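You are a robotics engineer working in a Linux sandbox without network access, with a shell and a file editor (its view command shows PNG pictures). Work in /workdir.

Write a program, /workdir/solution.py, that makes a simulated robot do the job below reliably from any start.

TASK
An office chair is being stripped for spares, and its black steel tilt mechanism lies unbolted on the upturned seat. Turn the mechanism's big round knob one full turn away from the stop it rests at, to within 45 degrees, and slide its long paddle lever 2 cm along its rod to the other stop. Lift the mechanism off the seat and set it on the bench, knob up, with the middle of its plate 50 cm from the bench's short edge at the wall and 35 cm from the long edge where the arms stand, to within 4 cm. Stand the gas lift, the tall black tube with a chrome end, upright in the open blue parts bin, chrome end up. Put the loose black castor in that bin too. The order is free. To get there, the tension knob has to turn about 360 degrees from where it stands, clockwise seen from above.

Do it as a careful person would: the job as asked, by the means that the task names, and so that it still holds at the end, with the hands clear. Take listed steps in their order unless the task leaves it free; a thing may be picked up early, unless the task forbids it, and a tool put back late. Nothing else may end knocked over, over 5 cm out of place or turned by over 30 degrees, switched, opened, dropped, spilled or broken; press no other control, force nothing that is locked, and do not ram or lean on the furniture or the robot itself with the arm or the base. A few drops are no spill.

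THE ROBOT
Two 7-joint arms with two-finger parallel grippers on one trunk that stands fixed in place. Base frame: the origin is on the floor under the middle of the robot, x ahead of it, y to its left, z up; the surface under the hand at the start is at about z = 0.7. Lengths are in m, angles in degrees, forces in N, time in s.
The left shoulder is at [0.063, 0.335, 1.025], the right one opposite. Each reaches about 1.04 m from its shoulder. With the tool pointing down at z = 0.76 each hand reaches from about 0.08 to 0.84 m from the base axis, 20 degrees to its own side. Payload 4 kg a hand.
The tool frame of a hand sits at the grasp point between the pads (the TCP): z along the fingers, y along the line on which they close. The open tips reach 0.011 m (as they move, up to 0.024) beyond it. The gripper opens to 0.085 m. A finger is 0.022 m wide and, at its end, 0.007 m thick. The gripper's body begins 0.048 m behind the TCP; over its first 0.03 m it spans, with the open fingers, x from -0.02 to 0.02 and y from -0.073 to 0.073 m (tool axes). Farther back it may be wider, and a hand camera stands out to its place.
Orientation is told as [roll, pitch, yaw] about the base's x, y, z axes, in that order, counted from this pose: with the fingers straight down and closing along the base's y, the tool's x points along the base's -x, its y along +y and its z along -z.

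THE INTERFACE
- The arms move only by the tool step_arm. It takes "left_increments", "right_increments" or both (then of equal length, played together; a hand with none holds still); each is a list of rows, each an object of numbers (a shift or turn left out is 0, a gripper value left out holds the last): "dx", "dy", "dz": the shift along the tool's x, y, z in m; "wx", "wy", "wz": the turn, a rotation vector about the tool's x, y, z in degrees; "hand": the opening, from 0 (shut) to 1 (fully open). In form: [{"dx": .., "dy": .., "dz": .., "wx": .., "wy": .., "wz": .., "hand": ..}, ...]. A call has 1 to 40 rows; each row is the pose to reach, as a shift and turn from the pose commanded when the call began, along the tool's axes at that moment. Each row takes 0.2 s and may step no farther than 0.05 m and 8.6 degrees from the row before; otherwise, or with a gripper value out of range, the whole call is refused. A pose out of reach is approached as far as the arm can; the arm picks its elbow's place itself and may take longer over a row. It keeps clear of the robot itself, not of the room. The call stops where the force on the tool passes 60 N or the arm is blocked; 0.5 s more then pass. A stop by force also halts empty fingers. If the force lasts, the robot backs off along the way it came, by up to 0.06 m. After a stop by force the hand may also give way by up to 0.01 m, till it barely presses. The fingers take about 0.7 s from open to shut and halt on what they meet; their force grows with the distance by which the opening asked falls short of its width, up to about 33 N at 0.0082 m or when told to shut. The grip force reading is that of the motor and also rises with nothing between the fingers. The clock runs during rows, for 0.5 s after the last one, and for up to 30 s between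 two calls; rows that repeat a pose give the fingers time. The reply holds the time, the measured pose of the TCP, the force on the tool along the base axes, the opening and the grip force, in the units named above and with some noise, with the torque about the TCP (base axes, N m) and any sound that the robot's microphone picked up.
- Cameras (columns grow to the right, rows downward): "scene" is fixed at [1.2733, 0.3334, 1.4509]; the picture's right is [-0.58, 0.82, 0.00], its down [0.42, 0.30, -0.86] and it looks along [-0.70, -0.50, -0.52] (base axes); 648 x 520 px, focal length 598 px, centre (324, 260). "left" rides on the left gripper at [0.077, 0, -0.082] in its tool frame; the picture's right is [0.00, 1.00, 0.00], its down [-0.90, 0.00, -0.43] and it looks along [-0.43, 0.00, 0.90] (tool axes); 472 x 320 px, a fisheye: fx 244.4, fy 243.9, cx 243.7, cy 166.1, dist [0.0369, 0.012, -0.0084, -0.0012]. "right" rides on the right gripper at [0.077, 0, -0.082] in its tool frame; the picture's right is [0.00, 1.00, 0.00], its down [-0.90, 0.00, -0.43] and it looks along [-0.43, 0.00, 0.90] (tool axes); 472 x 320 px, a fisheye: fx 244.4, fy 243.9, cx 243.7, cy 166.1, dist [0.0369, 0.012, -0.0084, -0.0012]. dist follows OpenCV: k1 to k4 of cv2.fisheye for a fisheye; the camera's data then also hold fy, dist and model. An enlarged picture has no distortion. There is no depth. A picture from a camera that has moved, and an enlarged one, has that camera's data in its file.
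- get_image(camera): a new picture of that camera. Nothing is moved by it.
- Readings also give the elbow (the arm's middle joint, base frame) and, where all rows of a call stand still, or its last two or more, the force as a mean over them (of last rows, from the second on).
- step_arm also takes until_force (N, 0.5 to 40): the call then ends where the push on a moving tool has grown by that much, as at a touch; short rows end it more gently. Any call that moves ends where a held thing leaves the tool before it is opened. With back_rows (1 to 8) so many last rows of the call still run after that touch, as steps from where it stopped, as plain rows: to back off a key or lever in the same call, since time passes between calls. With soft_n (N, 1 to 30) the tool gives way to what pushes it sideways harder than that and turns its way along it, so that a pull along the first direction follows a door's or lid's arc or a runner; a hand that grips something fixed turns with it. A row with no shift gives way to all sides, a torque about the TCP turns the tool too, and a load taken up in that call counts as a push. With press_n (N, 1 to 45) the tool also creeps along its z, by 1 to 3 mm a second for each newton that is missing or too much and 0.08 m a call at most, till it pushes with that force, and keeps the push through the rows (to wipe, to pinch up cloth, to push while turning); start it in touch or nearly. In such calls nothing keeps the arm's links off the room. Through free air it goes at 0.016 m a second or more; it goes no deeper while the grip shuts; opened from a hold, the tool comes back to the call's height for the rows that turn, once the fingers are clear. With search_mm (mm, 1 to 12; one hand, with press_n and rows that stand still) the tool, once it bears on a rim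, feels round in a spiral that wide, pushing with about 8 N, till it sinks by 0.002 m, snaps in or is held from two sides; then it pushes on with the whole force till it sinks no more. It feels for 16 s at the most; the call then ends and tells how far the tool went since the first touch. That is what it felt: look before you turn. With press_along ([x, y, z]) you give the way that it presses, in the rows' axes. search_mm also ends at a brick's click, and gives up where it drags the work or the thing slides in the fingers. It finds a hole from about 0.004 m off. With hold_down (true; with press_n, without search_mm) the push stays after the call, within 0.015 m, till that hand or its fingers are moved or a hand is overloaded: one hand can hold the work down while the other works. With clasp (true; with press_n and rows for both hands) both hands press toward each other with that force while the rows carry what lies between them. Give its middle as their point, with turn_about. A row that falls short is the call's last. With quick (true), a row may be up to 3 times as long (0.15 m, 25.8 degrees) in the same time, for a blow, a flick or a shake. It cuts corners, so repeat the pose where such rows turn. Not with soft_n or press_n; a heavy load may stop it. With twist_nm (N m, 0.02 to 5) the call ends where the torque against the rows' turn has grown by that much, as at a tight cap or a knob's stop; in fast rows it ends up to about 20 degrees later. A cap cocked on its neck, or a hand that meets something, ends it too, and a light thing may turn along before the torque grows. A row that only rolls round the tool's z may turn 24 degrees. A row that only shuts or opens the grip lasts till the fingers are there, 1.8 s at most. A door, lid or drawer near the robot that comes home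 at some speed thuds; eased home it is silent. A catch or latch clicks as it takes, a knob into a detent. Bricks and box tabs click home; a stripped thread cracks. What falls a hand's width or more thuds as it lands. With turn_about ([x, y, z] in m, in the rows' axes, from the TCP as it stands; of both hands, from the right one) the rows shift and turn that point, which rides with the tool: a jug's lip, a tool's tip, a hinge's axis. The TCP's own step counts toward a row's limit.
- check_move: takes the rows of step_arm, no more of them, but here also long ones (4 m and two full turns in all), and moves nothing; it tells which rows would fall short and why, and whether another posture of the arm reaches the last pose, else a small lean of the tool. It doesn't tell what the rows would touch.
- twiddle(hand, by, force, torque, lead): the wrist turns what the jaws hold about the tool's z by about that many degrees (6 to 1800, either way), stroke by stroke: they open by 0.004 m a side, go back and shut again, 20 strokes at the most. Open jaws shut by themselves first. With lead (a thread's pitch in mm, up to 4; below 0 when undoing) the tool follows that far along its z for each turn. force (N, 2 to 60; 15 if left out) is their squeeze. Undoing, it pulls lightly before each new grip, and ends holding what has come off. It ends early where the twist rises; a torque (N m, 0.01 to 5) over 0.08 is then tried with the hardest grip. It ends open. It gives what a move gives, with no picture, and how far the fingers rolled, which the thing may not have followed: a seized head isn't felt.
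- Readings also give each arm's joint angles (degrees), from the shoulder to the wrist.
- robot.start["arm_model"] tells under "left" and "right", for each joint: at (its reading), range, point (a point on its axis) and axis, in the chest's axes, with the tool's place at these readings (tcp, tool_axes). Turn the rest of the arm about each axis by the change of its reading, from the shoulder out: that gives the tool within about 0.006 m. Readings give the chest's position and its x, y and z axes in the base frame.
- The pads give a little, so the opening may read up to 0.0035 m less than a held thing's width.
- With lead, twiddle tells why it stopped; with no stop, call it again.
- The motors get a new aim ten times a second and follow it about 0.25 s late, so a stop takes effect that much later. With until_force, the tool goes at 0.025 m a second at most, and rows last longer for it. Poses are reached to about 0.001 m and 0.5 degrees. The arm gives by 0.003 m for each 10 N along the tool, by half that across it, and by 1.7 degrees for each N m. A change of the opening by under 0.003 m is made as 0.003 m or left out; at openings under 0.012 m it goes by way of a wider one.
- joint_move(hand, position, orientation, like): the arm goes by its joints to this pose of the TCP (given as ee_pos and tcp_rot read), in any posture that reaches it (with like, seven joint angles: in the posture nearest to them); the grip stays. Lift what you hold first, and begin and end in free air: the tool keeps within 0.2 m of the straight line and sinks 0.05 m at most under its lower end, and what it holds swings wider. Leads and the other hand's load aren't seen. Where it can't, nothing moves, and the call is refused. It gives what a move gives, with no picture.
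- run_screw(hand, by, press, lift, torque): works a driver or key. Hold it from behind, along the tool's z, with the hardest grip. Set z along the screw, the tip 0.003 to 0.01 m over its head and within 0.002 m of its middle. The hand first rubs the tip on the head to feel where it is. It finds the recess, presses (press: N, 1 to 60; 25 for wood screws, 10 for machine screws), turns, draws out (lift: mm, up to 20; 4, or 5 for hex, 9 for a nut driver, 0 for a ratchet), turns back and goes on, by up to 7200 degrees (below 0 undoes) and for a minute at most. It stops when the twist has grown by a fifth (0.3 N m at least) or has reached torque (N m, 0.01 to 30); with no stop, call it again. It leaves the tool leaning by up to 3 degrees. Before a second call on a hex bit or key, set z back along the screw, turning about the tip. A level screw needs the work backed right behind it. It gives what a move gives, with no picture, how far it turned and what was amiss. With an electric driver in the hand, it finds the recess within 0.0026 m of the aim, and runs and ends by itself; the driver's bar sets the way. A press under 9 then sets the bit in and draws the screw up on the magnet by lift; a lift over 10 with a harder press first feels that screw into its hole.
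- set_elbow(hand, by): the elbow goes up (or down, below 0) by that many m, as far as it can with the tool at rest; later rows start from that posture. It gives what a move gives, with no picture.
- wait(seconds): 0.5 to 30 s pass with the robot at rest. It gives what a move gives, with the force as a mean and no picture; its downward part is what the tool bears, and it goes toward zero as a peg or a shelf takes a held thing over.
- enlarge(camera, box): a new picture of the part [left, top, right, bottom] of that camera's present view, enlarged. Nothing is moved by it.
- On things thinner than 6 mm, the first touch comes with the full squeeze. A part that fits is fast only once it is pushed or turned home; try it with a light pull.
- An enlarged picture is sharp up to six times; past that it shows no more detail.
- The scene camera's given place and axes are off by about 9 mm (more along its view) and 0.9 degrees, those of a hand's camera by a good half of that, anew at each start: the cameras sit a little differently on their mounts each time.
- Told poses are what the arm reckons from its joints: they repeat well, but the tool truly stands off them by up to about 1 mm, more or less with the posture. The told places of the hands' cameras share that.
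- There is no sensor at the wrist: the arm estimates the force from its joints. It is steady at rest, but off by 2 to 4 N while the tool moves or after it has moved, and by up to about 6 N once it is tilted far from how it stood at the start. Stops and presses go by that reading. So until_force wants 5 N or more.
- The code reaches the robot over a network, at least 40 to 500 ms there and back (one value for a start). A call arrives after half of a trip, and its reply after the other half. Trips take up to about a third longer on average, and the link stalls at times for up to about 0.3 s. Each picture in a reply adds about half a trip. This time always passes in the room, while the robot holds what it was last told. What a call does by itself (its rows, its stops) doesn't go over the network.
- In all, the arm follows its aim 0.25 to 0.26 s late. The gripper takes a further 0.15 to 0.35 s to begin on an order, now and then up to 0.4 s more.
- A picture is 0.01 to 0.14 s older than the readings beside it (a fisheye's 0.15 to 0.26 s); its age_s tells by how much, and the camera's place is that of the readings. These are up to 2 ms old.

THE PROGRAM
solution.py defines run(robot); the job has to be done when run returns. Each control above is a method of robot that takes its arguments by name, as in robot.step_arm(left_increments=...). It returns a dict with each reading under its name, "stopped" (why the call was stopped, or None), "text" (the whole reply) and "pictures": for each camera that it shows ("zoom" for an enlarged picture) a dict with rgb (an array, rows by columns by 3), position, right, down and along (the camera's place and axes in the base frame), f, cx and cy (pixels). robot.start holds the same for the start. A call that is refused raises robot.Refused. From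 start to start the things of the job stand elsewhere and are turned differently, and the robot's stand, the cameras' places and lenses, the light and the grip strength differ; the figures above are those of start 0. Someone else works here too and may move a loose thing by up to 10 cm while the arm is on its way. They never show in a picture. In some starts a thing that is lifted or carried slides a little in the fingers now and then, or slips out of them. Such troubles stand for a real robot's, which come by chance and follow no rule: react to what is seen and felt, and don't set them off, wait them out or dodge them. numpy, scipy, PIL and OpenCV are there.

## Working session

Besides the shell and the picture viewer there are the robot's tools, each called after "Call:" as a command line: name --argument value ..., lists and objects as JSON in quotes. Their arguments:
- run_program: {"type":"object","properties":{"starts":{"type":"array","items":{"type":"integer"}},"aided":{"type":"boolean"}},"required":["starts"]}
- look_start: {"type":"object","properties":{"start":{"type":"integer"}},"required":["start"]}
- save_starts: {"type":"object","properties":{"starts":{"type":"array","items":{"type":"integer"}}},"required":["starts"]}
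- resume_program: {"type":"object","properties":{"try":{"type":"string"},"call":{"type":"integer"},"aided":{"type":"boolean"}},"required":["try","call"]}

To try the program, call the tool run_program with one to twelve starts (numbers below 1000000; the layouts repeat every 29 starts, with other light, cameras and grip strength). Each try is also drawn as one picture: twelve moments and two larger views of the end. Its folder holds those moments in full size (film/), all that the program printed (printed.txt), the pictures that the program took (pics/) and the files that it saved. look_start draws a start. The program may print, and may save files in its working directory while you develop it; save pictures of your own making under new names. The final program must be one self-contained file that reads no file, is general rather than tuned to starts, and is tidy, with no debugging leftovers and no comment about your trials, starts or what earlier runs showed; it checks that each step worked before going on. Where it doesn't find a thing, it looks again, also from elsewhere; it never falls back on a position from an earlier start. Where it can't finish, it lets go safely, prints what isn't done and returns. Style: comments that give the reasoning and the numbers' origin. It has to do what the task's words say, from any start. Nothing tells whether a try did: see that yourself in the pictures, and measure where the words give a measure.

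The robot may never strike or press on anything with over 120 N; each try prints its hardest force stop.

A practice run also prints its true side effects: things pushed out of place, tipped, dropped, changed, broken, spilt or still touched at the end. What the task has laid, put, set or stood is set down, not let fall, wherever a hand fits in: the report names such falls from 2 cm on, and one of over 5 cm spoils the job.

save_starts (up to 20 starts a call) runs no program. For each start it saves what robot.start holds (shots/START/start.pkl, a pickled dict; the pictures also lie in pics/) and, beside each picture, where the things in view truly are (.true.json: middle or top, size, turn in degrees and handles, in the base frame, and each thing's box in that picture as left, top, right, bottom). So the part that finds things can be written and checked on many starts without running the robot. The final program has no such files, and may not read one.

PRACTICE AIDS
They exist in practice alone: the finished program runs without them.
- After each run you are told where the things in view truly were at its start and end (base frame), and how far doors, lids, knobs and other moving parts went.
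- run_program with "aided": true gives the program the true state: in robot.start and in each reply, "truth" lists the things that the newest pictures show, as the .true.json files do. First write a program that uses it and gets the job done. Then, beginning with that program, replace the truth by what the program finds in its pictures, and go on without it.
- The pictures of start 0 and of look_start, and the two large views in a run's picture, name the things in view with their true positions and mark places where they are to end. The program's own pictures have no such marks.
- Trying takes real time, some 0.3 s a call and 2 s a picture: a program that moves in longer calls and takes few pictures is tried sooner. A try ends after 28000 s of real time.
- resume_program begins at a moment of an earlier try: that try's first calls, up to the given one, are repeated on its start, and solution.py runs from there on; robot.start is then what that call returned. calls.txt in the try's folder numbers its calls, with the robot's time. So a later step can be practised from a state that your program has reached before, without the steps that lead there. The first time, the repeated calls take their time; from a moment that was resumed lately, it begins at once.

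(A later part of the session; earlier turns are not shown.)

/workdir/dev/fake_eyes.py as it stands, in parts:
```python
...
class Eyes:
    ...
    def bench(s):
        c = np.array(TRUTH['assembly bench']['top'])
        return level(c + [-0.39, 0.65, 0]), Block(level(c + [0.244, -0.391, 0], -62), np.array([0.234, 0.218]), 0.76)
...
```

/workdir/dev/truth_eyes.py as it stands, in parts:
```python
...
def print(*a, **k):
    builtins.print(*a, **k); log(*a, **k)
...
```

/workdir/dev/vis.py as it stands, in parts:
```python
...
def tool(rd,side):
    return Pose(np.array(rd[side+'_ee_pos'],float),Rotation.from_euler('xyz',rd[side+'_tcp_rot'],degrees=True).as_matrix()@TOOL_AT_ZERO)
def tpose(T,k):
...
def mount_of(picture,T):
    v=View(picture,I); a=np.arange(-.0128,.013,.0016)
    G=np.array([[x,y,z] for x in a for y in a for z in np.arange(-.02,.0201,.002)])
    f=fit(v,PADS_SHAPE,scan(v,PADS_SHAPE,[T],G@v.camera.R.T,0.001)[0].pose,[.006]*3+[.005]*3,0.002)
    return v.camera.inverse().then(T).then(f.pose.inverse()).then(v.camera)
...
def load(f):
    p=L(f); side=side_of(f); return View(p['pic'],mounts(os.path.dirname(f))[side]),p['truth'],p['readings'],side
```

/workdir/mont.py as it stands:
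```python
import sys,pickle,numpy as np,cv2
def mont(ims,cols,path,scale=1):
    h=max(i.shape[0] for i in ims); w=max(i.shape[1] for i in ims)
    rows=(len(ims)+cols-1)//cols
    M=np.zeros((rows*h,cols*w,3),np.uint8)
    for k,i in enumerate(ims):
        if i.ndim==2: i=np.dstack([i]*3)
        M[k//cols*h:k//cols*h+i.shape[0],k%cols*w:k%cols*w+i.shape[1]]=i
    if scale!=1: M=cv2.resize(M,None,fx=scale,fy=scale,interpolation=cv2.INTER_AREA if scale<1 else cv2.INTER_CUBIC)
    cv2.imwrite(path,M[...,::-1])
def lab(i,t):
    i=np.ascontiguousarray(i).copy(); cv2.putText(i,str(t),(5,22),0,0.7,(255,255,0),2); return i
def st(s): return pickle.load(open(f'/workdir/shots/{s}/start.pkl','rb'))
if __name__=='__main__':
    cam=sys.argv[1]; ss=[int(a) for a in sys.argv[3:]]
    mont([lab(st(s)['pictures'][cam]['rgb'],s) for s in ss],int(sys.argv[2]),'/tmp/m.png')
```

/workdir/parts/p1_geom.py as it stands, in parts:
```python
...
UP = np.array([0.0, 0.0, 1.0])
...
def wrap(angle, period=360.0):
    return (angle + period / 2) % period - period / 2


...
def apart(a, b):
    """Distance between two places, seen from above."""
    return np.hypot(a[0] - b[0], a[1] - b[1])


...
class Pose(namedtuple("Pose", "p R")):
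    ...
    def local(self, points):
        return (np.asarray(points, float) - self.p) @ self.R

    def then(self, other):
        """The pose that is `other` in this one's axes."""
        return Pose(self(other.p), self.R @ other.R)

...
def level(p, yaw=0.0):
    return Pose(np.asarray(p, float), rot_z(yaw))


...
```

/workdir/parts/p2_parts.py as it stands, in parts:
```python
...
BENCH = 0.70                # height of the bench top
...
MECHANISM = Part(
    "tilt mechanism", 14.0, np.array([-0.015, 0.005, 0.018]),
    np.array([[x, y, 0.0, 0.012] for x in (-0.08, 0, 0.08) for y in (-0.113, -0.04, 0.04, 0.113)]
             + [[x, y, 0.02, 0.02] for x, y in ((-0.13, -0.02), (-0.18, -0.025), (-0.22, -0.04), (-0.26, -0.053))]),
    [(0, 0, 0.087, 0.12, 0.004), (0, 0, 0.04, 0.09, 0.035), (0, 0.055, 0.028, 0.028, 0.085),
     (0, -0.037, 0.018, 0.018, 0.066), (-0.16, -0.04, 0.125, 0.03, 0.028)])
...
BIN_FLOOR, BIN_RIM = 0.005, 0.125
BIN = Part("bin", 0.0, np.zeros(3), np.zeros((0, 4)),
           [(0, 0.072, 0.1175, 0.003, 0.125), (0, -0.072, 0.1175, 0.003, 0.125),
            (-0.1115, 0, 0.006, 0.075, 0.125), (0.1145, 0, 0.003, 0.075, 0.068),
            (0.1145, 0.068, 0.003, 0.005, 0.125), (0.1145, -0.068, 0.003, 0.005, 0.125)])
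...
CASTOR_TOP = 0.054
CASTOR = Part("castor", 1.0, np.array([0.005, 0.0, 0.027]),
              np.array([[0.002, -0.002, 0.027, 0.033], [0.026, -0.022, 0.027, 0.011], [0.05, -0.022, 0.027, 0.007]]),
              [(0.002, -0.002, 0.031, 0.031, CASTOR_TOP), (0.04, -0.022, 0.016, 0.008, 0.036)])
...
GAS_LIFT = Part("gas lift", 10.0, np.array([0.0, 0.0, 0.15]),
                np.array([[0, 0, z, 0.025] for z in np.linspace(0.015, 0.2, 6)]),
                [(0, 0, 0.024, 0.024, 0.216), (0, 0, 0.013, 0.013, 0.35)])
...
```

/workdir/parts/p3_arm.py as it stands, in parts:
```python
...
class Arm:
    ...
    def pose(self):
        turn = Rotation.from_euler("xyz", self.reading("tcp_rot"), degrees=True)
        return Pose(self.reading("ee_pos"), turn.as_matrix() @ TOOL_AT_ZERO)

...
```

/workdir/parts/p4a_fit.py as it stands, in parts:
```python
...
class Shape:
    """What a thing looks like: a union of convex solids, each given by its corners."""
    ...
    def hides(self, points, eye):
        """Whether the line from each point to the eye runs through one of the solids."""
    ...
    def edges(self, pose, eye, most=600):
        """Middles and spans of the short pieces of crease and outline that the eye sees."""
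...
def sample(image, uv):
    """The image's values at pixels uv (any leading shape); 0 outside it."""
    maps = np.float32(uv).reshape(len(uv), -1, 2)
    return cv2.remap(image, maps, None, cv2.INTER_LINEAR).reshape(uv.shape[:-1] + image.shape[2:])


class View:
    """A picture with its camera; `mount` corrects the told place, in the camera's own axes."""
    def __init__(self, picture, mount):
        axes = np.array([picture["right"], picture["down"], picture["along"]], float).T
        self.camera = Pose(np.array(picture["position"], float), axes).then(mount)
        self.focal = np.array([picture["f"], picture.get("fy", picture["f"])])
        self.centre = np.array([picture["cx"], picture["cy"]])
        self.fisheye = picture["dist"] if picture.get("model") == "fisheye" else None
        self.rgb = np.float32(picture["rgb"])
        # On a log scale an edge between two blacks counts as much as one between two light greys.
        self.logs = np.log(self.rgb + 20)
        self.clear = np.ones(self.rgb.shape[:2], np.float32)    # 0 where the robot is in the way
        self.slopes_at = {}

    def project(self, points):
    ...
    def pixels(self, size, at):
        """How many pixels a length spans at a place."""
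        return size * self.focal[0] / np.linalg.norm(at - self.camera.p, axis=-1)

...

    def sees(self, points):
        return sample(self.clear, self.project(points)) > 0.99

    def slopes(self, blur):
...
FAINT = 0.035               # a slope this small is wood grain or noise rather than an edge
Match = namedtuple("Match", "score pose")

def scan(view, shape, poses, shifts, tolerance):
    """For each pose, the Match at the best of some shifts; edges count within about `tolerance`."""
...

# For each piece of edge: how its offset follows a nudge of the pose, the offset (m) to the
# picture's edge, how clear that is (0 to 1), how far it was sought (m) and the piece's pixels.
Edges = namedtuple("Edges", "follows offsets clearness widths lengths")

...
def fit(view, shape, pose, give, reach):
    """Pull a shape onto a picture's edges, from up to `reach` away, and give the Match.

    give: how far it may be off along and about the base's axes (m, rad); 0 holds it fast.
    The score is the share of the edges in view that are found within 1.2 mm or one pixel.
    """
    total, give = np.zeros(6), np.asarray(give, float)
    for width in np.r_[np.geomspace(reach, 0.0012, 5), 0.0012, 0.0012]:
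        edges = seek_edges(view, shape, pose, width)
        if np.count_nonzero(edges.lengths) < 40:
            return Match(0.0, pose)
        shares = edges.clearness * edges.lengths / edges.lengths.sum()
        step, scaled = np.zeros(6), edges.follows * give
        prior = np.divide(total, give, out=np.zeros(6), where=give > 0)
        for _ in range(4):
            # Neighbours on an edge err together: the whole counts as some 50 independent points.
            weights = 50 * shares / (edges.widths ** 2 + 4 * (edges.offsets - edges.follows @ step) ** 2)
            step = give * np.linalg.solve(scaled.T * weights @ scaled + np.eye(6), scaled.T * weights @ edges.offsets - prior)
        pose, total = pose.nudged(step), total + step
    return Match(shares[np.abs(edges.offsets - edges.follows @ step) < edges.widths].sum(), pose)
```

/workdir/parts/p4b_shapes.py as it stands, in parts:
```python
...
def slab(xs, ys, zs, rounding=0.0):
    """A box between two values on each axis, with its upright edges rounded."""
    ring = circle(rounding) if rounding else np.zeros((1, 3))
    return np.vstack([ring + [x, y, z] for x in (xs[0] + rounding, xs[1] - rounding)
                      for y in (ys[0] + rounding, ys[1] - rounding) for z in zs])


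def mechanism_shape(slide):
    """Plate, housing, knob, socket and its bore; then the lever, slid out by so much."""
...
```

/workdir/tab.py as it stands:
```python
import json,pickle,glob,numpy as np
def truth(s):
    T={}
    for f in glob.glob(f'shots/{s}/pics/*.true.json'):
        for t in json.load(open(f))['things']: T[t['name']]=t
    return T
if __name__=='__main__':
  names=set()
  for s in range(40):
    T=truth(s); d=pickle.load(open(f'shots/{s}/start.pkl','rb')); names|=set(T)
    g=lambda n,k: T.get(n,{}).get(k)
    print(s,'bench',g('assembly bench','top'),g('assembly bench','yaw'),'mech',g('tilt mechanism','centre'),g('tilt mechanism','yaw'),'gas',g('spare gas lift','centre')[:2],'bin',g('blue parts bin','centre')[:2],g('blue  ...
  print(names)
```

View /tmp/m.png

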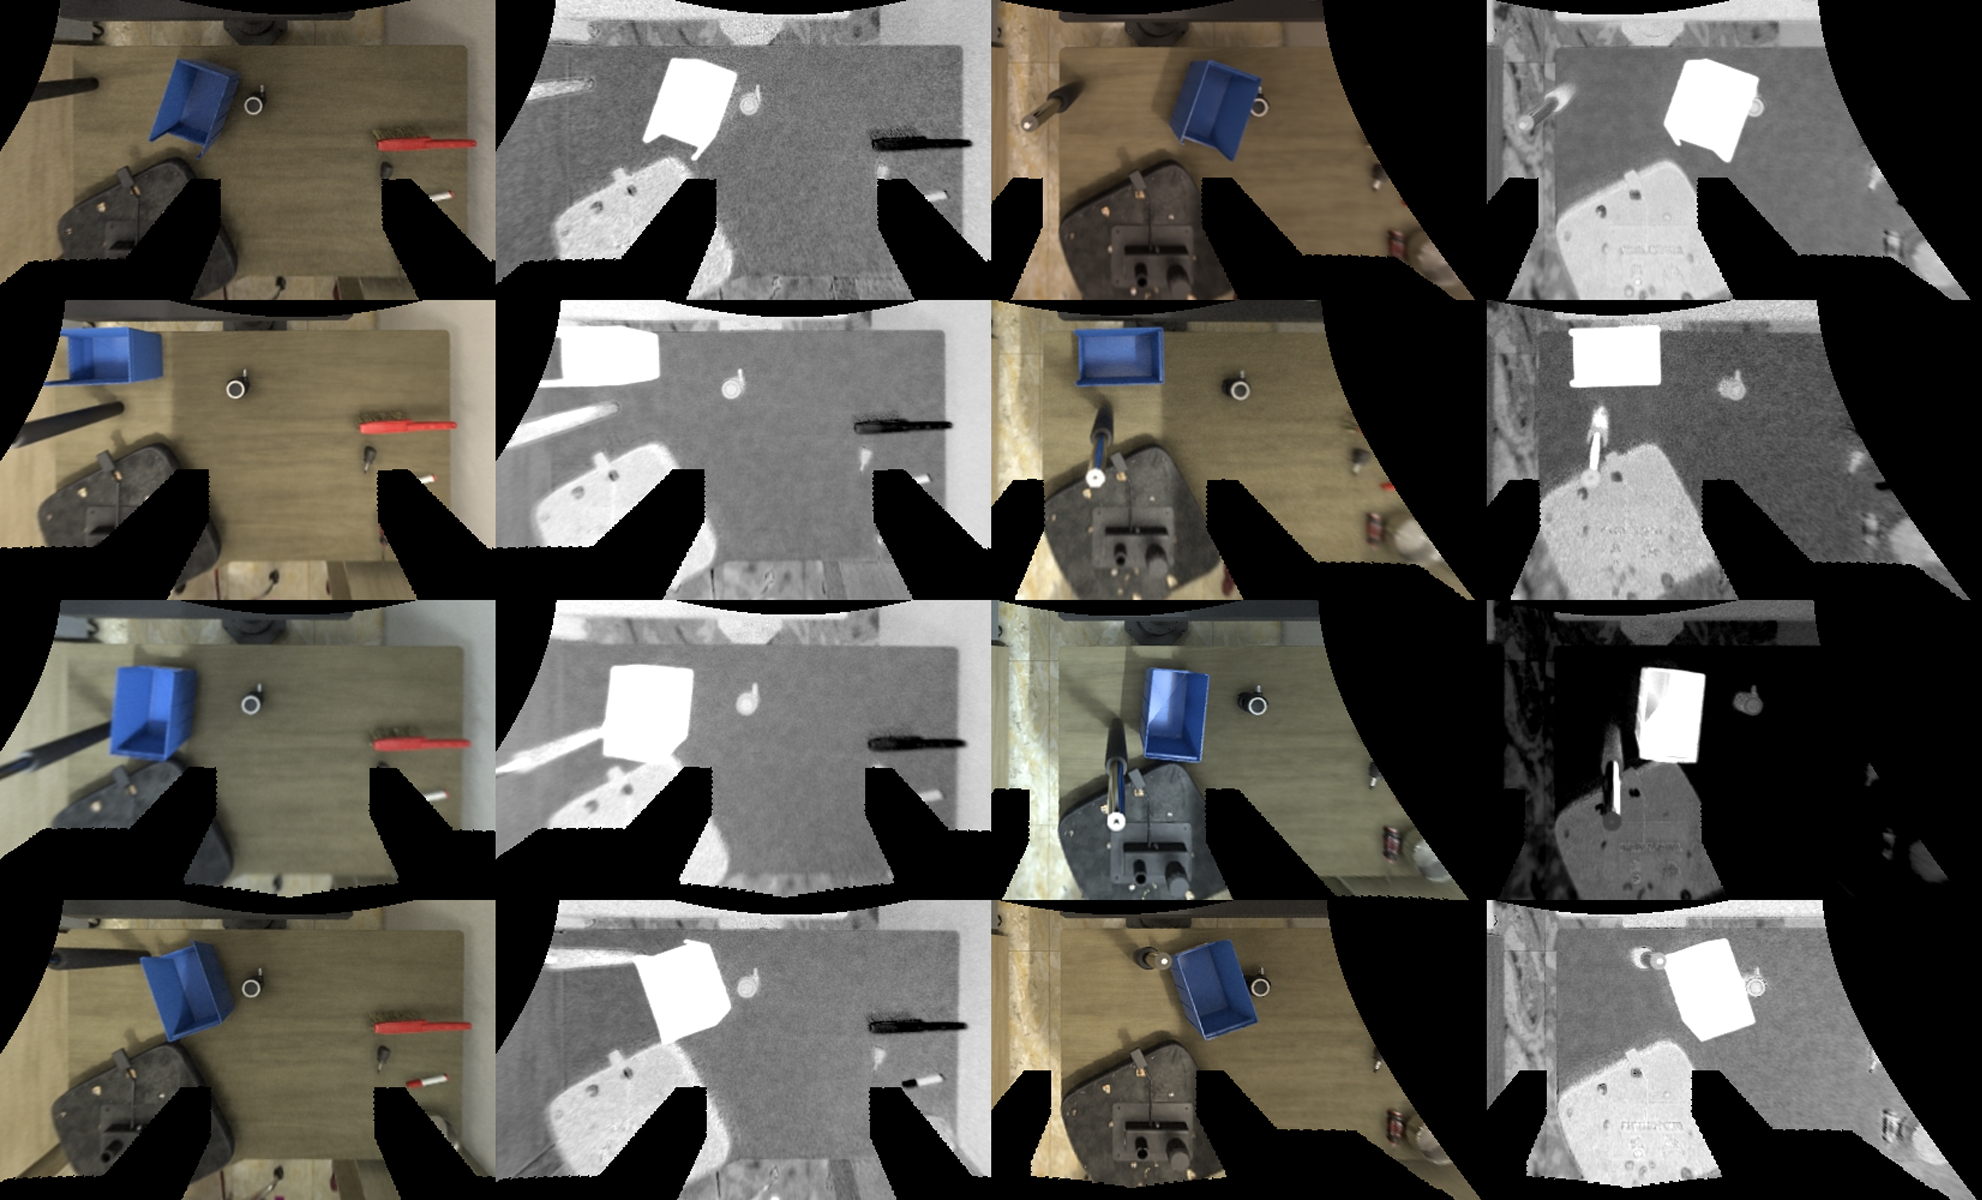

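```bash
cd /workdir; cat > parts/p4c_eyes.py <<'E'


# ------------------------------------------------------------------------------- finding things

BENCH_SIZE = np.array([0.78, 1.30])
SEAT_HEIGHT = 0.059
AS_TOLD = level([0, 0, 0])

# The ground plan: a grid over all that the arms reach in front of the robot.
CELL = 0.004
PLAN = np.stack(np.meshgrid(np.arange(0.1, 1.1, CELL), np.arange(-0.7, 1.0, CELL), BENCH, indexing="ij"), -1)[:, :, 0]


def square(half, step):
    """Level shifts that fill a square."""
    run = np.arange(-half, half + step / 2, step)
    return np.array([[x, y, 0] for x in run for y in run])


def blur(plan, size):
    return cv2.GaussianBlur(np.float32(plan), (0, 0), size / CELL)


class Colours:
    """A view's colours on the ground plan, cut at any height above the bench.

    Blueness counts from the wooden bench's, which takes out the camera's colour cast: the black
    parts then come to about 0.17 and the bin to over 0.4.
    """

    def __init__(self, view):
        self.view = view
        self.blueness = view.logs @ np.float32([-0.5, -0.5, 1])
        middle = PLAN[(np.abs(PLAN[..., :2] - [0.55, 0.1]) < [0.25, 0.5]).all(-1)][::7]
        middle = middle[view.sees(middle)]
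        # What stands on the bench is bluer than it, so the bench is among the least blue.
        self.blueness -= np.percentile(sample(self.blueness, view.project(middle)), 30) if len(middle) else 0

    def at(self, image, height):
        return sample(image * self.view.clear, self.view.project(PLAN + height * UP))

    def black(self, height):
        blueness = self.at(self.blueness, height)
        return (blueness > 0.08) * np.where(blueness < 0.4, 1.0, 0.3)

    def blue_patch(self):
        return blur(self.at(self.blueness, BIN_RIM / 2) > 0.4, 0.05)

    def black_patch(self):
        return blur(self.black(SEAT_HEIGHT), 0.07)

    def black_column(self):
        black = np.mean([self.black(height) for height in np.linspace(0.02, 0.22, 6)], 0)
        return blur(black, 0.012) - blur(black, 0.04)

    def white_ring(self):
        radius = CELL * np.hypot(*np.mgrid[-8:9, -8:9])
        ring, beside = np.abs(radius - 0.024) < 0.003, (radius < 0.018) | (np.abs(radius - 0.031) < 0.002)
        light = self.at(self.view.rgb.mean(2), CASTOR_TOP)
        return cv2.filter2D(light, -1, ring / ring.sum() - beside / beside.sum())


# How to search for a part.  hint: a map that is high where it may be; the `spots` best places on
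# it are searched `within` so far, at turns `turn` apart and on supports of these `heights`.
# least: the score from which a fit is believed.
Search = namedtuple("Search", "hint spots within turn heights least")
SEARCHES = {BIN.name: Search(Colours.blue_patch, 1, 0.06, 6, [0], 0.3),
            CASTOR.name: Search(Colours.white_ring, 3, 0.012, 15, [0], 0.45),
            GAS_LIFT.name: Search(Colours.black_column, 5, 0.03, 360, [0], 0.4),
            MECHANISM.name: Search(Colours.black_patch, 40, 0.036, 5, [SEAT_HEIGHT, 0], 0.35)}
STANDING = [0.02, 0.02, 0.002, 0.005, 0.005, 0.2]      # the give of a thing on a known support


def peaks(hint, count, spacing):
    """The highest places on a map, each more than `spacing` from the others along x or y."""
    hint, spots = hint.copy(), []
    floor = 0.25 * hint.max()
    while len(spots) < count and hint.max() > floor:
        spots.append(PLAN.reshape(-1, 3)[hint.argmax()])
        hint[(np.abs(PLAN - spots[-1]) < spacing).all(-1)] = floor
    return spots


def best_fits(view, shape, poses, within):
    """Scan round some poses and fit the shape at the few most promising, best first."""
    rough = scan(view, shape, poses, square(within, min(0.006, within / 4)), 0.003)
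    picked = []
    for match in rough:
        if len(picked) < 4 and all(moved(match.pose, other) for other in picked):
            picked.append(match.pose)
    return sorted((fit(view, shape, pose, STANDING, 0.005) for pose in picked), key=lambda match: -match.score)


def moved(a, b, symmetric=False):
    """Whether two sightings differ by more than a grasp or a set-down forgives."""
    return apart(a.p, b.p) > 0.012 or (not symmetric and abs(wrap(a.yaw - b.yaw)) > 8)
E
cat >> dev/vis.py <<'E'
def mask(v,T):
    for solid in GRIPPER_SOLIDS:
        pts=(solid[:,None]+solid)/2
        cv2.fillConvexPoly(v.clear,cv2.convexHull(np.int32(v.project(T(pts.reshape(-1,3))).round())),0)
PARTS=dict(til=MECHANISM,bin=BIN,cas=CASTOR,gas=GAS_LIFT)
SH=dict(til=mechanism_shape(0),bin=BIN_SHAPE,cas=CASTOR_SHAPE,gas=GAS_LIFT_SHAPE)
E
cat > /tmp/d.py <<'E'
from vis import *
from tab import truth
k=sys.argv[1]; se=SEARCHES[PARTS[k].name]
for s in range(int(sys.argv[2]),int(sys.argv[3])):
    d=st(s); T=truth(s); t=tpose(T,k); out=f'{s:2d}'
    for side in sys.argv[4:]:
        t0=time.time()
        tl=tool(d,side); v=View(d['pictures'][side],mount_of(d['pictures'][side],tl)); mask(v,tl)
        sp=peaks(se.hint(Colours(v)),se.spots,2*se.within)
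        if not sp: out+=' | none'; continue
        rank=[i for i,p in enumerate(sp) if np.abs(p-t.p)[:2].max()<se.within+0.006]
        ms=best_fits(v,SH[k],[level(p+h*UP,y) for p in sp[:12] for h in se.heights for y in np.arange(0,360,se.turn)],se.within)
        ok=[not moved(m.pose,t,k=='gas') for m in ms]
        e=(ms[0].pose.p-t.p)*1000
        out+=f" | {side[0]} rank {rank[:1]}/{len(sp)} "+' '.join(f"{m.score:.2f}{'*' if o else ' '}" for m,o in zip(ms,ok))+(f" e {e[0]:5.1f} {e[1]:5.1f} {wrap(ms[0].pose.yaw-t.yaw):5.1f}" if ok[0] else ' '*20)+f" {time.time()-t0:.1f}s"
    print(out,flush=True)
E
(./py /tmp/d.py til 0 16 right > /tmp/t1 2>&1 & ./py /tmp/d.py bin 0 16 left right > /tmp/t2 2>&1; ./py /tmp/d.py cas 0 16 left right > /tmp/t3 2>&1; ./py /tmp/d.py gas 0 16 left right > /tmp/t4 2>&1; wait); tail -n 40 /tmp/t[1-4]
```

```text
==> /tmp/t1 <==
 0 | r rank [0]/40 0.51* 0.50* 0.36  0.34  e  -4.4  -0.8   0.9 4.8s
 1 | r rank [4]/40 0.57* 0.41  0.36  0.32  e  -4.6  -9.1   0.1 4.8s
 2 | r rank [4]/40 0.50* 0.43  0.26  0.23  e  -2.9   1.3   0.6 4.5s
 3 | r rank [0]/40 0.45* 0.44* 0.33  0.31  e   3.5  -1.4   0.4 4.6s
 4 | r rank [2]/40 0.55* 0.42  0.30  0.23  e   3.8   0.9   0.0 4.7s
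 5 | r rank [0]/40 0.55* 0.39  0.34  0.32  e  -1.0  -3.3   0.1 4.1s
 6 | r rank [4]/40 0.48* 0.43  0.32* 0.25  e  -1.0  -1.2  -0.0 4.2s
 7 | r rank [4]/40 0.51* 0.37  0.35  0.32  e  -2.6  -2.6   0.3 4.0s
 8 | r rank [0]/40 0.57* 0.45  0.37  0.36  e  -3.2   4.8   1.0 4.3s
 9 | r rank [0]/40 0.43* 0.33  0.28  0.28  e   1.1  -6.4   0.2 4.2s
10 | r rank [4]/40 0.44* 0.36  0.29  0.27  e  -0.2  -3.2   0.0 4.4s
11 | r rank [0]/40 0.46* 0.33  0.30  0.28  e   6.0  -2.1   0.1 4.7s
12 | r rank [4]/40 0.48* 0.48* 0.31  0.27  e  -3.2   4.2   0.8 4.3s
13 | r rank [0]/40 0.56* 0.40  0.35  0.31  e  -2.5  -4.3   0.4 4.0s
14 | r rank [0]/40 0.52* 0.38  0.37  0.31  e   8.6  -6.6  -0.4 4.0s
15 | r rank [4]/40 0.53* 0.42  0.29  0.26  e -10.1   1.5  -0.0 4.8s

==> /tmp/t2 <==
 0 | l rank [0]/1 0.52* 0.40  0.30* 0.26  e  -0.1   1.9  -1.1 0.5s | r rank [0]/1 0.55* 0.50  0.25  0.21  e  -4.6  -4.5   0.9 0.4s
 1 | l rank [0]/1 0.47* 0.22  0.19  0.17  e  -4.1   3.5   0.9 0.4s | r rank [0]/1 0.56* 0.50  0.23  0.23  e  -2.2  -4.4  -0.7 0.4s
 2 | l rank [0]/1 0.49* 0.40  0.26* 0.22  e  -5.6   3.5   0.9 0.4s | r rank [0]/1 0.58* 0.47  0.24  0.19  e  -3.6  -2.6  -0.1 0.4s
 3 | l rank [0]/1 0.53* 0.45  0.32* 0.20  e  -2.7  -0.8   0.1 0.4s | r rank [0]/1 0.49* 0.41  0.26  0.24  e   1.5  -2.9  -0.1 0.4s
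 4 | l rank [0]/1 0.55* 0.54* 0.49  0.23  e   0.7   2.7   0.2 0.4s | r rank [0]/1 0.50* 0.42  0.38* 0.20  e   0.8   0.7   0.4 0.5s
 5 | l rank [0]/1 0.46* 0.45  0.30  0.23  e  -5.6  -3.3  -0.9 0.4s | r rank [0]/1 0.47* 0.42  0.26  0.25  e  -1.3  -3.7   1.2 0.5s
 6 | l rank [0]/1 0.49* 0.41  0.39* 0.23  e   2.7  -3.9   0.8 0.4s | r rank [0]/1 0.66* 0.50  0.43  0.28  e  -2.1  -3.2  -0.3 0.5s
 7 | l rank [0]/1 0.45* 0.36  0.23  0.18  e  -9.3   5.5   0.2 0.4s | r rank [0]/1 0.62* 0.45  0.26  0.22  e  -3.7  -6.5   0.2 0.4s
 8 | l rank [0]/1 0.48* 0.39  0.26  0.26* e   2.7   2.6  -0.2 0.4s | r rank [0]/1 0.50* 0.38* 0.37  0.32  e   0.2   2.1   1.6 0.4s
 9 | l rank [0]/1 0.40  0.38* 0.34  0.29                      0.4s | r rank [0]/1 0.42* 0.39  0.37  0.32  e   0.6   0.3  -0.4 0.4s
10 | l rank [0]/1 0.47* 0.46* 0.33  0.14  e  -2.1  -5.6  -0.5 0.4s | r rank [0]/1 0.51* 0.41  0.37  0.26  e  -2.9  -2.2  -0.2 0.4s
11 | l rank [0]/1 0.54* 0.50* 0.43  0.29  e  -1.9  -4.0   0.0 0.4s | r rank [0]/1 0.52* 0.41  0.29* 0.20  e   8.0  -0.8  -0.2 0.4s
12 | l rank [0]/1 0.59* 0.51  0.32* 0.19  e   3.3   1.3   0.3 0.5s | r rank [0]/1 0.53* 0.47  0.28* 0.20  e   0.6   1.2   0.5 0.5s
13 | l rank [0]/1 0.62* 0.51  0.26* 0.25  e   4.4  -5.0  -0.4 0.5s | r rank [0]/1 0.44* 0.36  0.34  0.28  e  -3.6  -4.6   0.4 0.4s
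14 | l rank [0]/1 0.46* 0.36  0.28  0.25  e  -1.8  -3.0  -0.6 0.4s | r rank [0]/1 0.60* 0.49  0.32  0.25* e   4.1  -3.7  -0.8 0.4s
15 | l rank [0]/1 0.52* 0.44  0.22* 0.17  e  -0.9   0.1  -0.2 0.4s | r rank [0]/1 0.50* 0.40  0.26  0.25  e  -5.5   3.2  -0.6 0.4s

==> /tmp/t3 <==
 0 | l rank [0]/3 0.77* 0.63  0.63  0.62  e   1.3  -0.7  -1.3 0.3s | r rank [0]/3 0.78  0.76  0.74  0.74                      0.3s
 1 | l rank [0]/3 0.71* 0.67  0.63  0.62  e  -4.2   0.7  -0.9 0.2s | r rank [0]/3 0.77  0.75  0.73  0.71                      0.3s
 2 | l rank [0]/3 0.69* 0.64  0.63  0.56  e  -6.1   2.5  -0.3 0.2s | r rank [0]/3 0.77  0.77  0.76  0.74                      0.2s
 3 | l rank [0]/3 0.76* 0.68  0.64  0.64  e  -0.6  -1.3  -0.7 0.2s | r rank [0]/3 0.80  0.79  0.79  0.76                      0.3s
 4 | l rank [0]/3 0.74* 0.65  0.64  0.61  e  -3.3   1.7  -0.8 0.3s | r rank [0]/3 0.78  0.78  0.78  0.77                      0.2s
 5 | l rank [0]/3 0.65  0.64* 0.58  0.47                      0.3s | r rank [0]/3 0.80  0.78  0.77  0.76                      0.3s
 6 | l rank [0]/3 0.68* 0.63  0.60  0.54  e   0.5  -5.7   1.0 0.2s | r rank [0]/3 0.72  0.72  0.71  0.68                      0.3s
 7 | l rank [0]/3 0.75* 0.67  0.64  0.62  e  -4.1   2.1  -1.4 0.3s | r rank [0]/3 0.79  0.79  0.74  0.72                      0.3s
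 8 | l rank [0]/3 0.67* 0.64  0.58  0.56  e   1.0  -0.4  -0.1 0.3s | r rank [0]/3 0.78  0.77  0.77  0.74                      0.3s
 9 | l rank [0]/2 0.68* 0.63  0.63  0.59  e  -0.5  -0.3  -0.8 0.3s | r rank [0]/3 0.68  0.68  0.67  0.65                      0.2s
10 | l rank [0]/3 0.67* 0.60  0.59  0.55  e   1.8  -1.7   0.0 0.3s | r rank [0]/3 0.75  0.75  0.70  0.69                      0.3s
11 | l rank [0]/3 0.64* 0.60  0.56  0.55  e  -2.1  -2.6  -0.6 0.3s | r rank [0]/3 0.73  0.73  0.73  0.70                      0.2s
12 | l rank [0]/3 0.72* 0.62  0.59  0.56  e   0.8   1.0   0.3 0.2s | r rank [0]/3 0.79  0.77  0.76  0.76                      0.2s
13 | l rank [0]/3 0.70* 0.64  0.64  0.61  e   1.2  -6.7  -1.0 0.3s | r rank [0]/3 0.64  0.64  0.60  0.60                      0.3s
14 | l rank [0]/3 0.66  0.65  0.65  0.62                      0.3s | r rank [0]/3 0.77  0.74  0.73  0.73                      0.3s
15 | l rank [0]/3 0.62* 0.57  0.56  0.56  e  -2.7  -1.2  -0.6 0.2s | r rank [0]/3 0.70  0.66  0.64  0.64                      0.3s

==> /tmp/t4 <==
 0 | l rank [1]/5 0.82  0.66* 0.33  0.17                      0.2s | r rank [1]/5 0.52* 0.16  0.15  0.07  e   1.5  -3.5  -0.6 0.2s
 1 | l rank [1]/5 0.63  0.61  0.24  0.14                      0.2s | r rank [3]/5 0.60* 0.24  0.23  0.16  e  -0.1  -4.7  -0.6 0.3s
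 2 | l rank [0]/5 0.49  0.33* 0.22  0.14                      0.2s | r rank [1]/5 0.59* 0.24  0.18  0.14  e   8.3  -1.8  -1.5 0.2s
 3 | l rank [1]/5 0.61* 0.55  0.49  0.34  e   3.2 -11.1   3.6 0.2s | r rank []/5 0.20  0.20  0.14  0.11                      0.2s
 4 | l rank [0]/5 0.65* 0.62  0.15  0.12  e   4.6  -7.0   3.3 0.2s | r rank [0]/5 0.62* 0.23  0.14  0.14  e   5.1  -0.3  -2.7 0.2s
 5 | l rank [4]/5 0.54  0.52  0.19  0.09                      0.2s | r rank [0]/5 0.59* 0.23  0.14  0.11  e   2.5  -2.9  -0.3 0.2s
 6 | l rank [1]/5 0.67  0.58  0.13  0.09                      0.2s | r rank [0]/5 0.47* 0.19  0.13  0.11  e   0.8  -2.5  -0.5 0.3s
 7 | l rank [2]/5 0.65* 0.26  0.18  0.13  e  -8.0   3.6   9.7 0.2s | r rank [0]/5 0.50* 0.18  0.15  0.10  e   0.4  -3.5  -0.1 0.2s
 8 | l rank [1]/5 0.55* 0.54* 0.26  0.15  e   3.0  -5.3  -3.1 0.2s | r rank [0]/5 0.57* 0.24  0.21  0.10  e   2.9   0.3  -1.8 0.2s
 9 | l rank [1]/5 0.69  0.68* 0.30  0.13                      0.2s | r rank [0]/5 0.59* 0.33  0.28  0.15  e   3.5  -3.8   1.3 0.2s
10 | l rank []/5 0.26  0.15  0.09  0.09                      0.2s | r rank [0]/5 0.61* 0.21  0.16  0.11  e   5.6  -3.5  -0.7 0.2s
11 | l rank [4]/5 0.62* 0.24  0.16  0.14  e  -0.6  -7.6 -11.6 0.3s | r rank [0]/5 0.50* 0.22  0.17  0.12  e   3.3  -2.0   1.5 0.2s
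12 | l rank [1]/5 0.74* 0.34  0.14  0.11  e   5.2  -1.8  12.7 0.2s | r rank [0]/5 0.47* 0.22  0.13  0.07  e   1.0   0.3  -0.4 0.2s
13 | l rank [0]/5 0.74  0.73  0.32  0.13                      0.2s | r rank [1]/5 0.58* 0.20  0.09  0.09  e   2.1  -5.0  -0.8 0.2s
14 | l rank [1]/5 0.62  0.60  0.14  0.13                      0.2s | r rank [0]/5 0.55* 0.27  0.26  0.23  e   8.7  -5.3   0.5 0.2s
15 | l rank [1]/5 0.73  0.25  0.24  0.21                      0.2s | r rank [0]/5 0.59* 0.42  0.31  0.25  e  -3.7   1.2  -0.3 0.2s
```

```bash
cd /workdir; python3 - <<'E'
s=open('parts/p4a_fit.py').read()
s=s.replace('''        self.slopes_at = {}
''','''        self.blockers = []                                      # (shape, pose) of things in the way
        self.slopes_at = {}
''')
s=s.replace('''    def sees(self, points):
        return sample(self.clear, self.project(points)) > 0.99
''','''    def blot(self, points):
        """Mark what lies within the outline of some points as hidden."""
        cv2.fillConvexPoly(self.clear, cv2.convexHull(np.int32(self.project(points).clip(-9999, 9999).round())), 0)

    def sees(self, points):
        seen = sample(self.clear, self.project(points)) > 0.99
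        for shape, pose in self.blockers:
            seen &= ~shape.hides(pose.local(points), pose.local(self.camera.p))
        return seen
''')
s=s.replace('Match = namedtuple("Match", "score pose")','''# score: the share of the edges in view that the picture shows; seen: the share that is in view.
Match = namedtuple("Match", "score pose seen", defaults=(1.0,))''')
s=s.replace('''# For each piece of edge: how its offset follows a nudge of the pose, the offset (m) to the
# picture's edge, how clear that is (0 to 1), how far it was sought (m) and the piece's pixels.
Edges = namedtuple("Edges", "follows offsets clearness widths lengths")''','''# For each piece of edge: how its offset follows a nudge of the pose, the offset (m) to the
# picture's edge, how clear that is (0 to 1), how far it was sought (m) and its pixels in view.
Edges = namedtuple("Edges", "follows offsets clearness widths lengths")''')
s=s.replace("return Match(0.0, pose)","return Match(0.0, pose, 0.0)")
s=s.replace("    return Match(shares[np.abs(edges.offsets - edges.follows @ step) < edges.widths].sum(), pose)","""    met = np.abs(edges.offsets - edges.follows @ step) < edges.widths
    return Match(shares[met].sum(), pose, np.mean(edges.lengths > 0))""")
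open('parts/p4a_fit.py','w').write(s)
E
cat > /tmp/e.py <<'E'
from vis import *
from tab import truth
B=Shape(slab((0,BENCH_SIZE[0]),(-BENCH_SIZE[1],0),(-0.0002,0),0.015))
for s in range(int(sys.argv[1]),int(sys.argv[2])):
    d=st(s); T=truth(s); c=np.array(T['assembly bench']['top'])+[-.39,.65,0]; t0=time.time()
    if s==0: print(T['assembly bench'])
    side='left'; tl=tool(d,side); v=View(d['pictures'][side],mount_of(d['pictures'][side],tl)); mask(v,tl)
    mid=level([0.25,0.2,BENCH])
    r=scan(v,B,[level(mid.p,y).then(level([0,.65,0])) for y in np.arange(-10,10.1,1)],square(0.2,0.006),0.004)
    ms=[fit(v,B,m.pose,[.02,.02,0,0,0,.05],0.008) for m in r[:3]]
    print(s,' '.join(f'{m.score:.2f}' for m in r[:3]),'|',' | '.join(f'{m.score:.2f} {((m.pose([.35,-.5,0])-c-[.35,-.5,0])*1000)[:2].round()} {m.pose.yaw:.1f}' for m in ms),round(time.time()-t0,1))
E
./py /tmp/e.py 0 15 > /tmp/t1 & ./py /tmp/e.py 15 30 >/tmp/t2; wait; cat /tmp/t1 /tmp/t2
```

```text
{'name': 'assembly bench', 'top': [0.638, 0.15, 0.7], 'size': [1.26, 0.735], 'yaw': -90.0}
0 0.37 0.33 0.31 | 0.44 [  6. -26.] -0.5 | 0.50 [ 7. -3.] -0.5 | 0.46 [  8. 176.] -0.4 3.1
1 0.29 0.28 0.20 | 0.50 [ -3. -19.] 0.3 | 0.50 [ -3. -19.] 0.4 | 0.50 [ -3. -19.] 0.4 2.6
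2 0.35 0.35 0.31 | 0.44 [ -4. -12.] 0.2 | 0.41 [-137.  -13.] 0.4 | 0.41 [-136.  -12.] 0.3 3.1
3 0.36 0.33 0.27 | 0.44 [  3. -23.] 0.0 | 0.45 [  3. -23.] 0.0 | 0.45 [  3. -23.] 0.1 2.9
4 0.31 0.30 0.27 | 0.31 [ -0. -16.] 0.2 | 0.36 [  1. -16.] 0.4 | 0.31 [ -0. -16.] 0.1 2.8
5 0.32 0.28 0.25 | 0.43 [  1. -27.] -0.4 | 0.43 [  1. -27.] -0.4 | 0.43 [  1. -27.] -0.4 2.9
6 0.35 0.33 0.32 | 0.44 [-29. -18.] 0.3 | 0.46 [  3. -17.] 0.3 | 0.44 [-29. -17.] 0.3 2.9
7 0.35 0.34 0.28 | 0.37 [  1. -16.] -0.6 | 0.38 [  1. -16.] -0.6 | 0.24 [-82. -15.] -1.9 3.0
8 0.28 0.25 0.21 | 0.36 [  5. -22.] 0.2 | 0.36 [  5. -22.] 0.2 | 0.15 [148.  -8.] 7.2 2.9
9 0.23 0.22 0.20 | 0.26 [151. -17.] 0.9 | 0.25 [159. -19.] 0.1 | 0.23 [165. -21.] -0.7 3.2
10 0.35 0.31 0.28 | 0.51 [  8. -28.] -0.4 | 0.52 [  8. -27.] -0.4 | 0.51 [  8. -28.] -0.4 2.8
11 0.25 0.21 0.19 | 0.46 [  3. -28.] -0.2 | 0.38 [-80. -26.] -0.2 | 0.38 [-80. -27.] -0.2 2.8
12 0.36 0.35 0.26 | 0.54 [  3. -17.] 0.5 | 0.54 [  3. -17.] 0.4 | 0.53 [  3. -17.] 0.5 2.9
13 0.36 0.32 0.28 | 0.44 [-76. -38.] -0.4 | 0.44 [-76. -38.] -0.4 | 0.44 [-76. -38.] -0.3 2.8
14 0.39 0.35 0.32 | 0.38 [  3. -20.] -0.1 | 0.39 [  3. -21.] -0.0 | 0.43 [-79.   0.] -0.1 3.3
15 0.23 0.21 0.21 | 0.42 [-15. -23.] 1.1 | 0.38 [  1. -25.] -0.2 | 0.40 [-17. -23.] 1.4 2.7
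16 0.31 0.29 0.21 | 0.43 [  6. -27.] -0.8 | 0.43 [  6. -27.] -0.8 | 0.43 [  6. -27.] -0.7 3.1
17 0.36 0.29 0.26 | 0.50 [  7. -32.] -0.1 | 0.49 [  7. -33.] -0.0 | 0.49 [  7. -33.] -0.1 2.3
18 0.37 0.35 0.31 | 0.43 [  2. -20.] 0.2 | 0.44 [  2. -20.] 0.2 | 0.43 [  2. -20.] 0.1 3.0
19 0.33 0.32 0.26 | 0.43 [  3. -23.] -0.4 | 0.43 [  5. -24.] -0.7 | 0.41 [  3. -24.] -0.4 3.0
20 0.29 0.28 0.26 | 0.41 [-81. -15.] 0.1 | 0.41 [-81. -15.] 0.2 | 0.41 [-81. -15.] 0.1 3.1
21 0.31 0.29 0.29 | 0.38 [-30. -16.] 0.3 | 0.38 [-31. -16.] 0.3 | 0.40 [-30.   4.] 0.3 3.1
22 0.39 0.34 0.34 | 0.46 [  0. -20.] -0.1 | 0.43 [-32. -20.] -0.1 | 0.44 [-32. -19.] -0.2 2.9
23 0.34 0.28 0.27 | 0.37 [  1. -20.] 0.2 | 0.36 [  1. -20.] 0.2 | 0.37 [  1. -20.] 0.1 2.9
24 0.35 0.35 0.28 | 0.51 [  1. -11.] 0.3 | 0.51 [  1. -11.] 0.3 | 0.51 [  1. -11.] 0.3 3.3
25 0.21 0.20 0.19 | 0.23 [236. -47.] -1.2 | 0.18 [228. -44.] -0.5 | 0.19 [236. -41.] -2.2 3.2
26 0.39 0.36 0.33 | 0.40 [  4. -32.] -0.2 | 0.44 [-28. -32.] -0.3 | 0.44 [-29. -32.] -0.2 2.9
27 0.33 0.31 0.28 | 0.45 [-79. -27.] 0.2 | 0.46 [-79. -28.] 0.2 | 0.46 [-79. -28.] 0.1 3.0
28 0.33 0.32 0.30 | 0.45 [-34. -23.] -0.1 | 0.45 [-34. -23.] -0.1 | 0.44 [-35. -23.] -0.0 3.1
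29 0.25 0.24 0.24 | 0.39 [  9. 162.] -0.5 | 0.41 [  9. 171.] -0.6 | 0.38 [  9. 167.] -0.2 2.6
```

```bash
cd /workdir; cat > /tmp/e.py <<'E'
from vis import *
from tab import truth
ims=[]
for s in (0,9,13,25,27,24):
    d=st(s); T=truth(s); c=np.array(T['assembly bench']['top'])+[-.39,.65,0]
    side='left'; tl=tool(d,side); v=View(d['pictures'][side],mount_of(d['pictures'][side],tl))
    xs=np.arange(-.12,.3,.0015); ys=np.arange(-1.2,.15,.0015)
    P=np.stack(np.broadcast_arrays(c[0]+xs[:,None],c[1]+ys,0.70),-1)
    im=np.uint8(np.clip(sample(v.rgb,v.project(P))*1.4,0,255))
    im[80,::6]=(255,0,0); im[::6,800]=(255,0,0)
    ims.append(lab(im,s))
mont(ims,2,'/tmp/m.png')
E
./py /tmp/e.py; python3 -c "
import json
print(open('start0/pics/000_scene.json').read()[:1500])"; ls start0/pics
```

```text
{"position": [1.2733, 0.3334, 1.4509], "right": [-0.5781, 0.8159, 0.0], "down": [0.4203, 0.2978, -0.8571], "along": [-0.6994, -0.4956, -0.5151], "f": 598.2, "cx": 324.0, "cy": 260.0, "age_s": 0.083}
000_left.json
000_left.png
000_right.json
000_right.png
000_scene.json
000_scene.png
```

View /tmp/m.png

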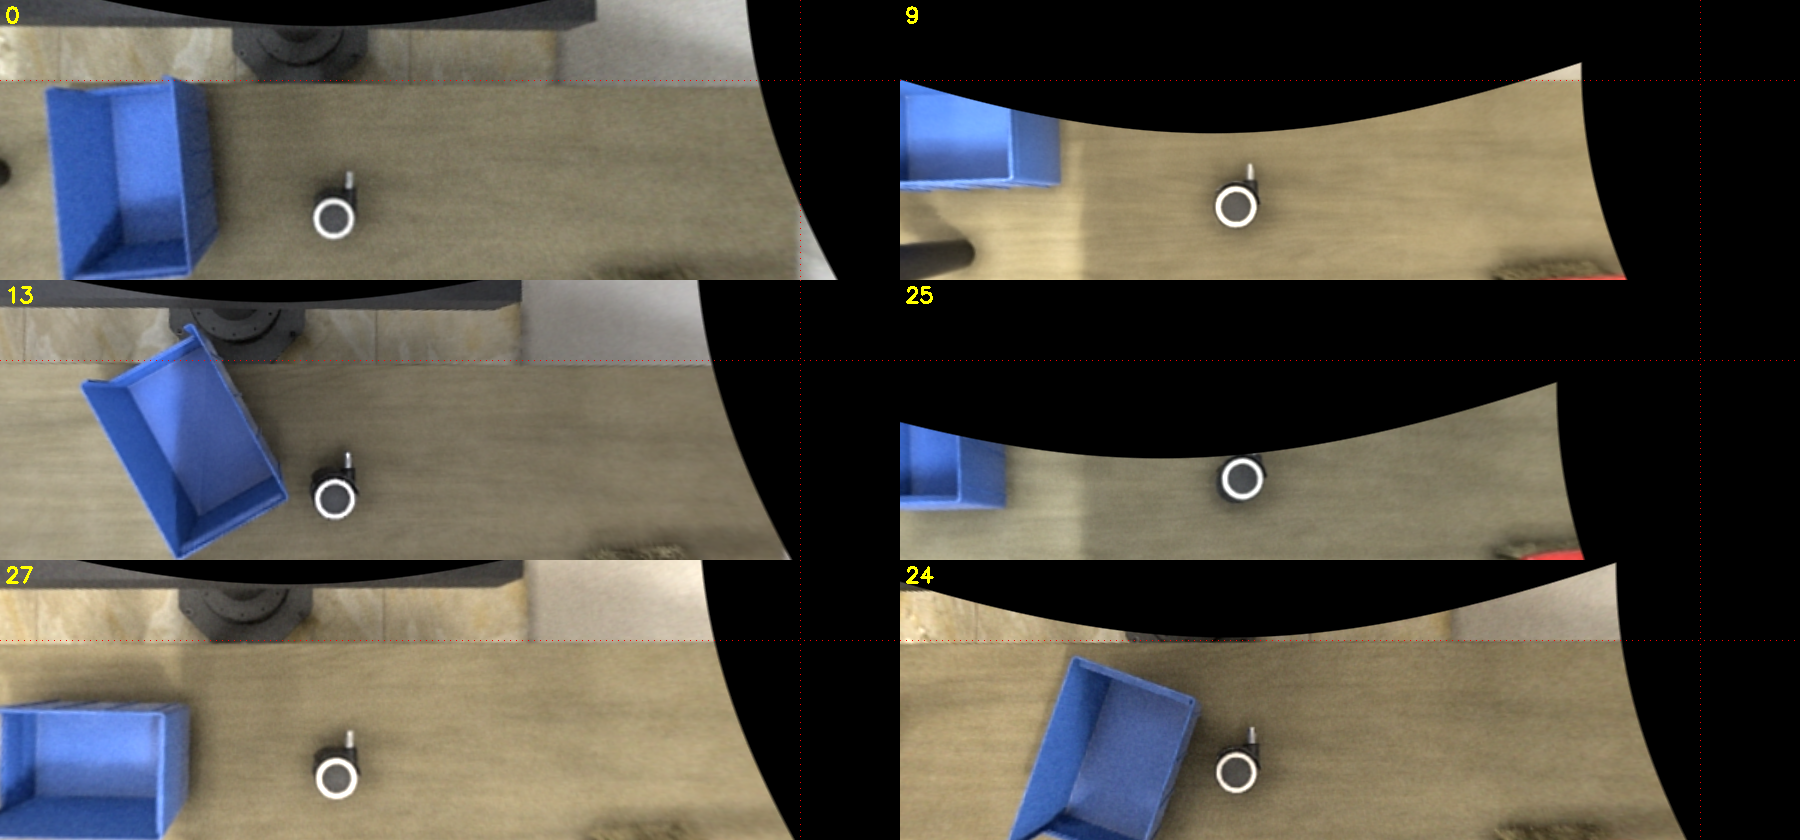

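```bash
cd /workdir; python3 - <<'E'
s=open('parts/p4c_eyes.py').read()
s=s.replace('''    def white_ring(self):''','''    def bench_corner(self):
        """High where the bench ends both toward the robot and to the left, with the wall beyond."""
        x, y = CELL * np.mgrid[-70:71, -70:71]
        inward = np.minimum(x, -y)
        return cv2.filter2D(np.float32(self.at(self.blueness, 0) > 0.07), -1, -np.sign(inward) * (np.abs(inward) < 0.03),
                            borderType=cv2.BORDER_CONSTANT)

    def white_ring(self):''')
open('parts/p4c_eyes.py','w').write(s)
E
cat > /tmp/e.py <<'E'
from vis import *
B=Shape(slab((0,BENCH_SIZE[0]),(-BENCH_SIZE[1],0),(-0.0002,0),0.015))
for f in sorted(glob.glob('runs/01[023]*/p001_sv_left.pkl')):
    v,T,rd,side=load(f); mask(v,tool(rd,side)); c=np.array(T['assembly bench']['top'])+[-.39,.65,0]; t0=time.time()
    h=Colours(v).bench_corner(); sp=peaks(h,2,0.1)
    r=scan(v,B,[level(sp[0],y) for y in np.arange(-10,10.1,1)],square(0.02,0.004),0.003)
    ms=[fit(v,B,m.pose,[.02,.02,0,0,0,.05],0.006) for m in r[:2]]
    print(f[5:16],((sp[0]-c)*1000)[:2].round(),[round(h[(PLAN==p).all(-1)][0]) for p in sp],' '.join(f'{m.score:.2f}' for m in r[:3]),'|',' | '.join(f'{m.score:.2f} {((m.pose([.35,-.5,0])-c-[.35,-.5,0])*1000)[:2].round()} {m.pose.yaw:.1f}' for m in ms),round(time.time()-t0,1))
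E
./py /tmp/e.py
```

```text
010_start13 [  8. -20.] [1042, 558] 0.40 0.33 0.31 | 0.47 [  5. -19.] -0.2 | 0.47 [  5. -19.] -0.2 0.1
010_start15 [-2. -6.] [1005, 689] 0.46 0.41 0.35 | 0.46 [-1. -8.] -0.2 | 0.43 [-35.  -8.] -0.3 0.1
010_start18 [ 2. -4.] [1042, 622] 0.43 0.39 0.35 | 0.45 [2. 0.] 0.2 | 0.44 [2. 0.] 0.2 0.1
010_start19 [ 2. -8.] [1021, 642] 0.50 0.48 0.39 | 0.50 [ 3. -6.] -0.7 | 0.50 [ 3. -6.] -0.7 0.1
010_start2/ [-2.  2.] [1038, 629] 0.50 0.44 0.36 | 0.42 [-2.  3.] 0.2 | 0.43 [-3.  2.] 0.2 0.1
010_start4/ [-2.  0.] [1024, 668] 0.52 0.44 0.43 | 0.49 [1. 2.] -0.3 | 0.49 [1. 2.] -0.3 0.1
012_start18 [ 2. -4.] [1042, 618] 0.43 0.39 0.35 | 0.46 [2. 0.] 0.2 | 0.45 [2. 0.] 0.2 0.1
012_start19 [ 2. -8.] [1018, 643] 0.50 0.48 0.39 | 0.50 [ 3. -6.] -0.7 | 0.50 [ 3. -6.] -0.7 0.1
012_start2/ [-2.  2.] [1037, 624] 0.51 0.44 0.37 | 0.47 [-0.  2.] -0.1 | 0.47 [-1.  2.] -0.0 0.1
012_start24 [0. 6.] [1034, 607] 0.48 0.41 0.33 | 0.52 [1. 7.] 0.1 | 0.51 [1. 7.] 0.1 0.1
012_start3/ [ 4. -4.] [1015, 597] 0.47 0.38 0.37 | 0.50 [ 3. -4.] -0.0 | 0.50 [ 3. -3.] -0.0 0.1
012_start4/ [-2.  0.] [1024, 668] 0.52 0.44 0.43 | 0.49 [1. 2.] -0.3 | 0.49 [1. 2.] -0.3 0.1
012_start5/ [  4. -10.] [1030, 684] 0.41 0.38 0.30 | 0.44 [  0. -10.] -0.5 | 0.44 [  0. -10.] -0.5 0.1
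012_start6/ [  6. -16.] [971, 587] 0.42 0.42 0.32 | 0.49 [  5. -14.] 0.3 | 0.51 [  4. -14.] 0.3 0.1
013_start10 [ 12. -10.] [1024, 601] 0.45 0.41 0.35 | 0.55 [ 7. -8.] -0.4 | 0.55 [ 7. -8.] -0.5 0.1
013_start13 [  8. -20.] [1041, 560] 0.40 0.33 0.31 | 0.48 [  5. -19.] -0.2 | 0.48 [  5. -19.] -0.2 0.1
013_start15 [-2. -6.] [1005, 689] 0.46 0.41 0.35 | 0.46 [-1. -8.] -0.2 | 0.43 [-35.  -8.] -0.3 0.1
013_start2/ [-2.  2.] [1038, 629] 0.50 0.44 0.36 | 0.42 [-2.  3.] 0.2 | 0.43 [-3.  2.] 0.2 0.1
013_start24 [0. 6.] [1030, 605] 0.48 0.42 0.32 | 0.51 [1. 7.] 0.2 | 0.52 [1. 7.] 0.2 0.2
013_start7/ [4. 2.] [1024, 539] 0.45 0.42 0.31 | 0.46 [-1.  1.] -0.7 | 0.46 [-1.  1.] -0.7 0.1
013_start8/ [ 4. -6.] [1030, 557] 0.45 0.42 0.33 | 0.49 [ 5. -1.] 0.2 | 0.50 [ 5. -1.] 0.2 0.1
013_start9/ [2. 0.] [975, 542] 0.46 0.43 0.36 | 0.45 [ 2. -1.] 0.4 | 0.45 [ 2. -1.] 0.4 0.1
```

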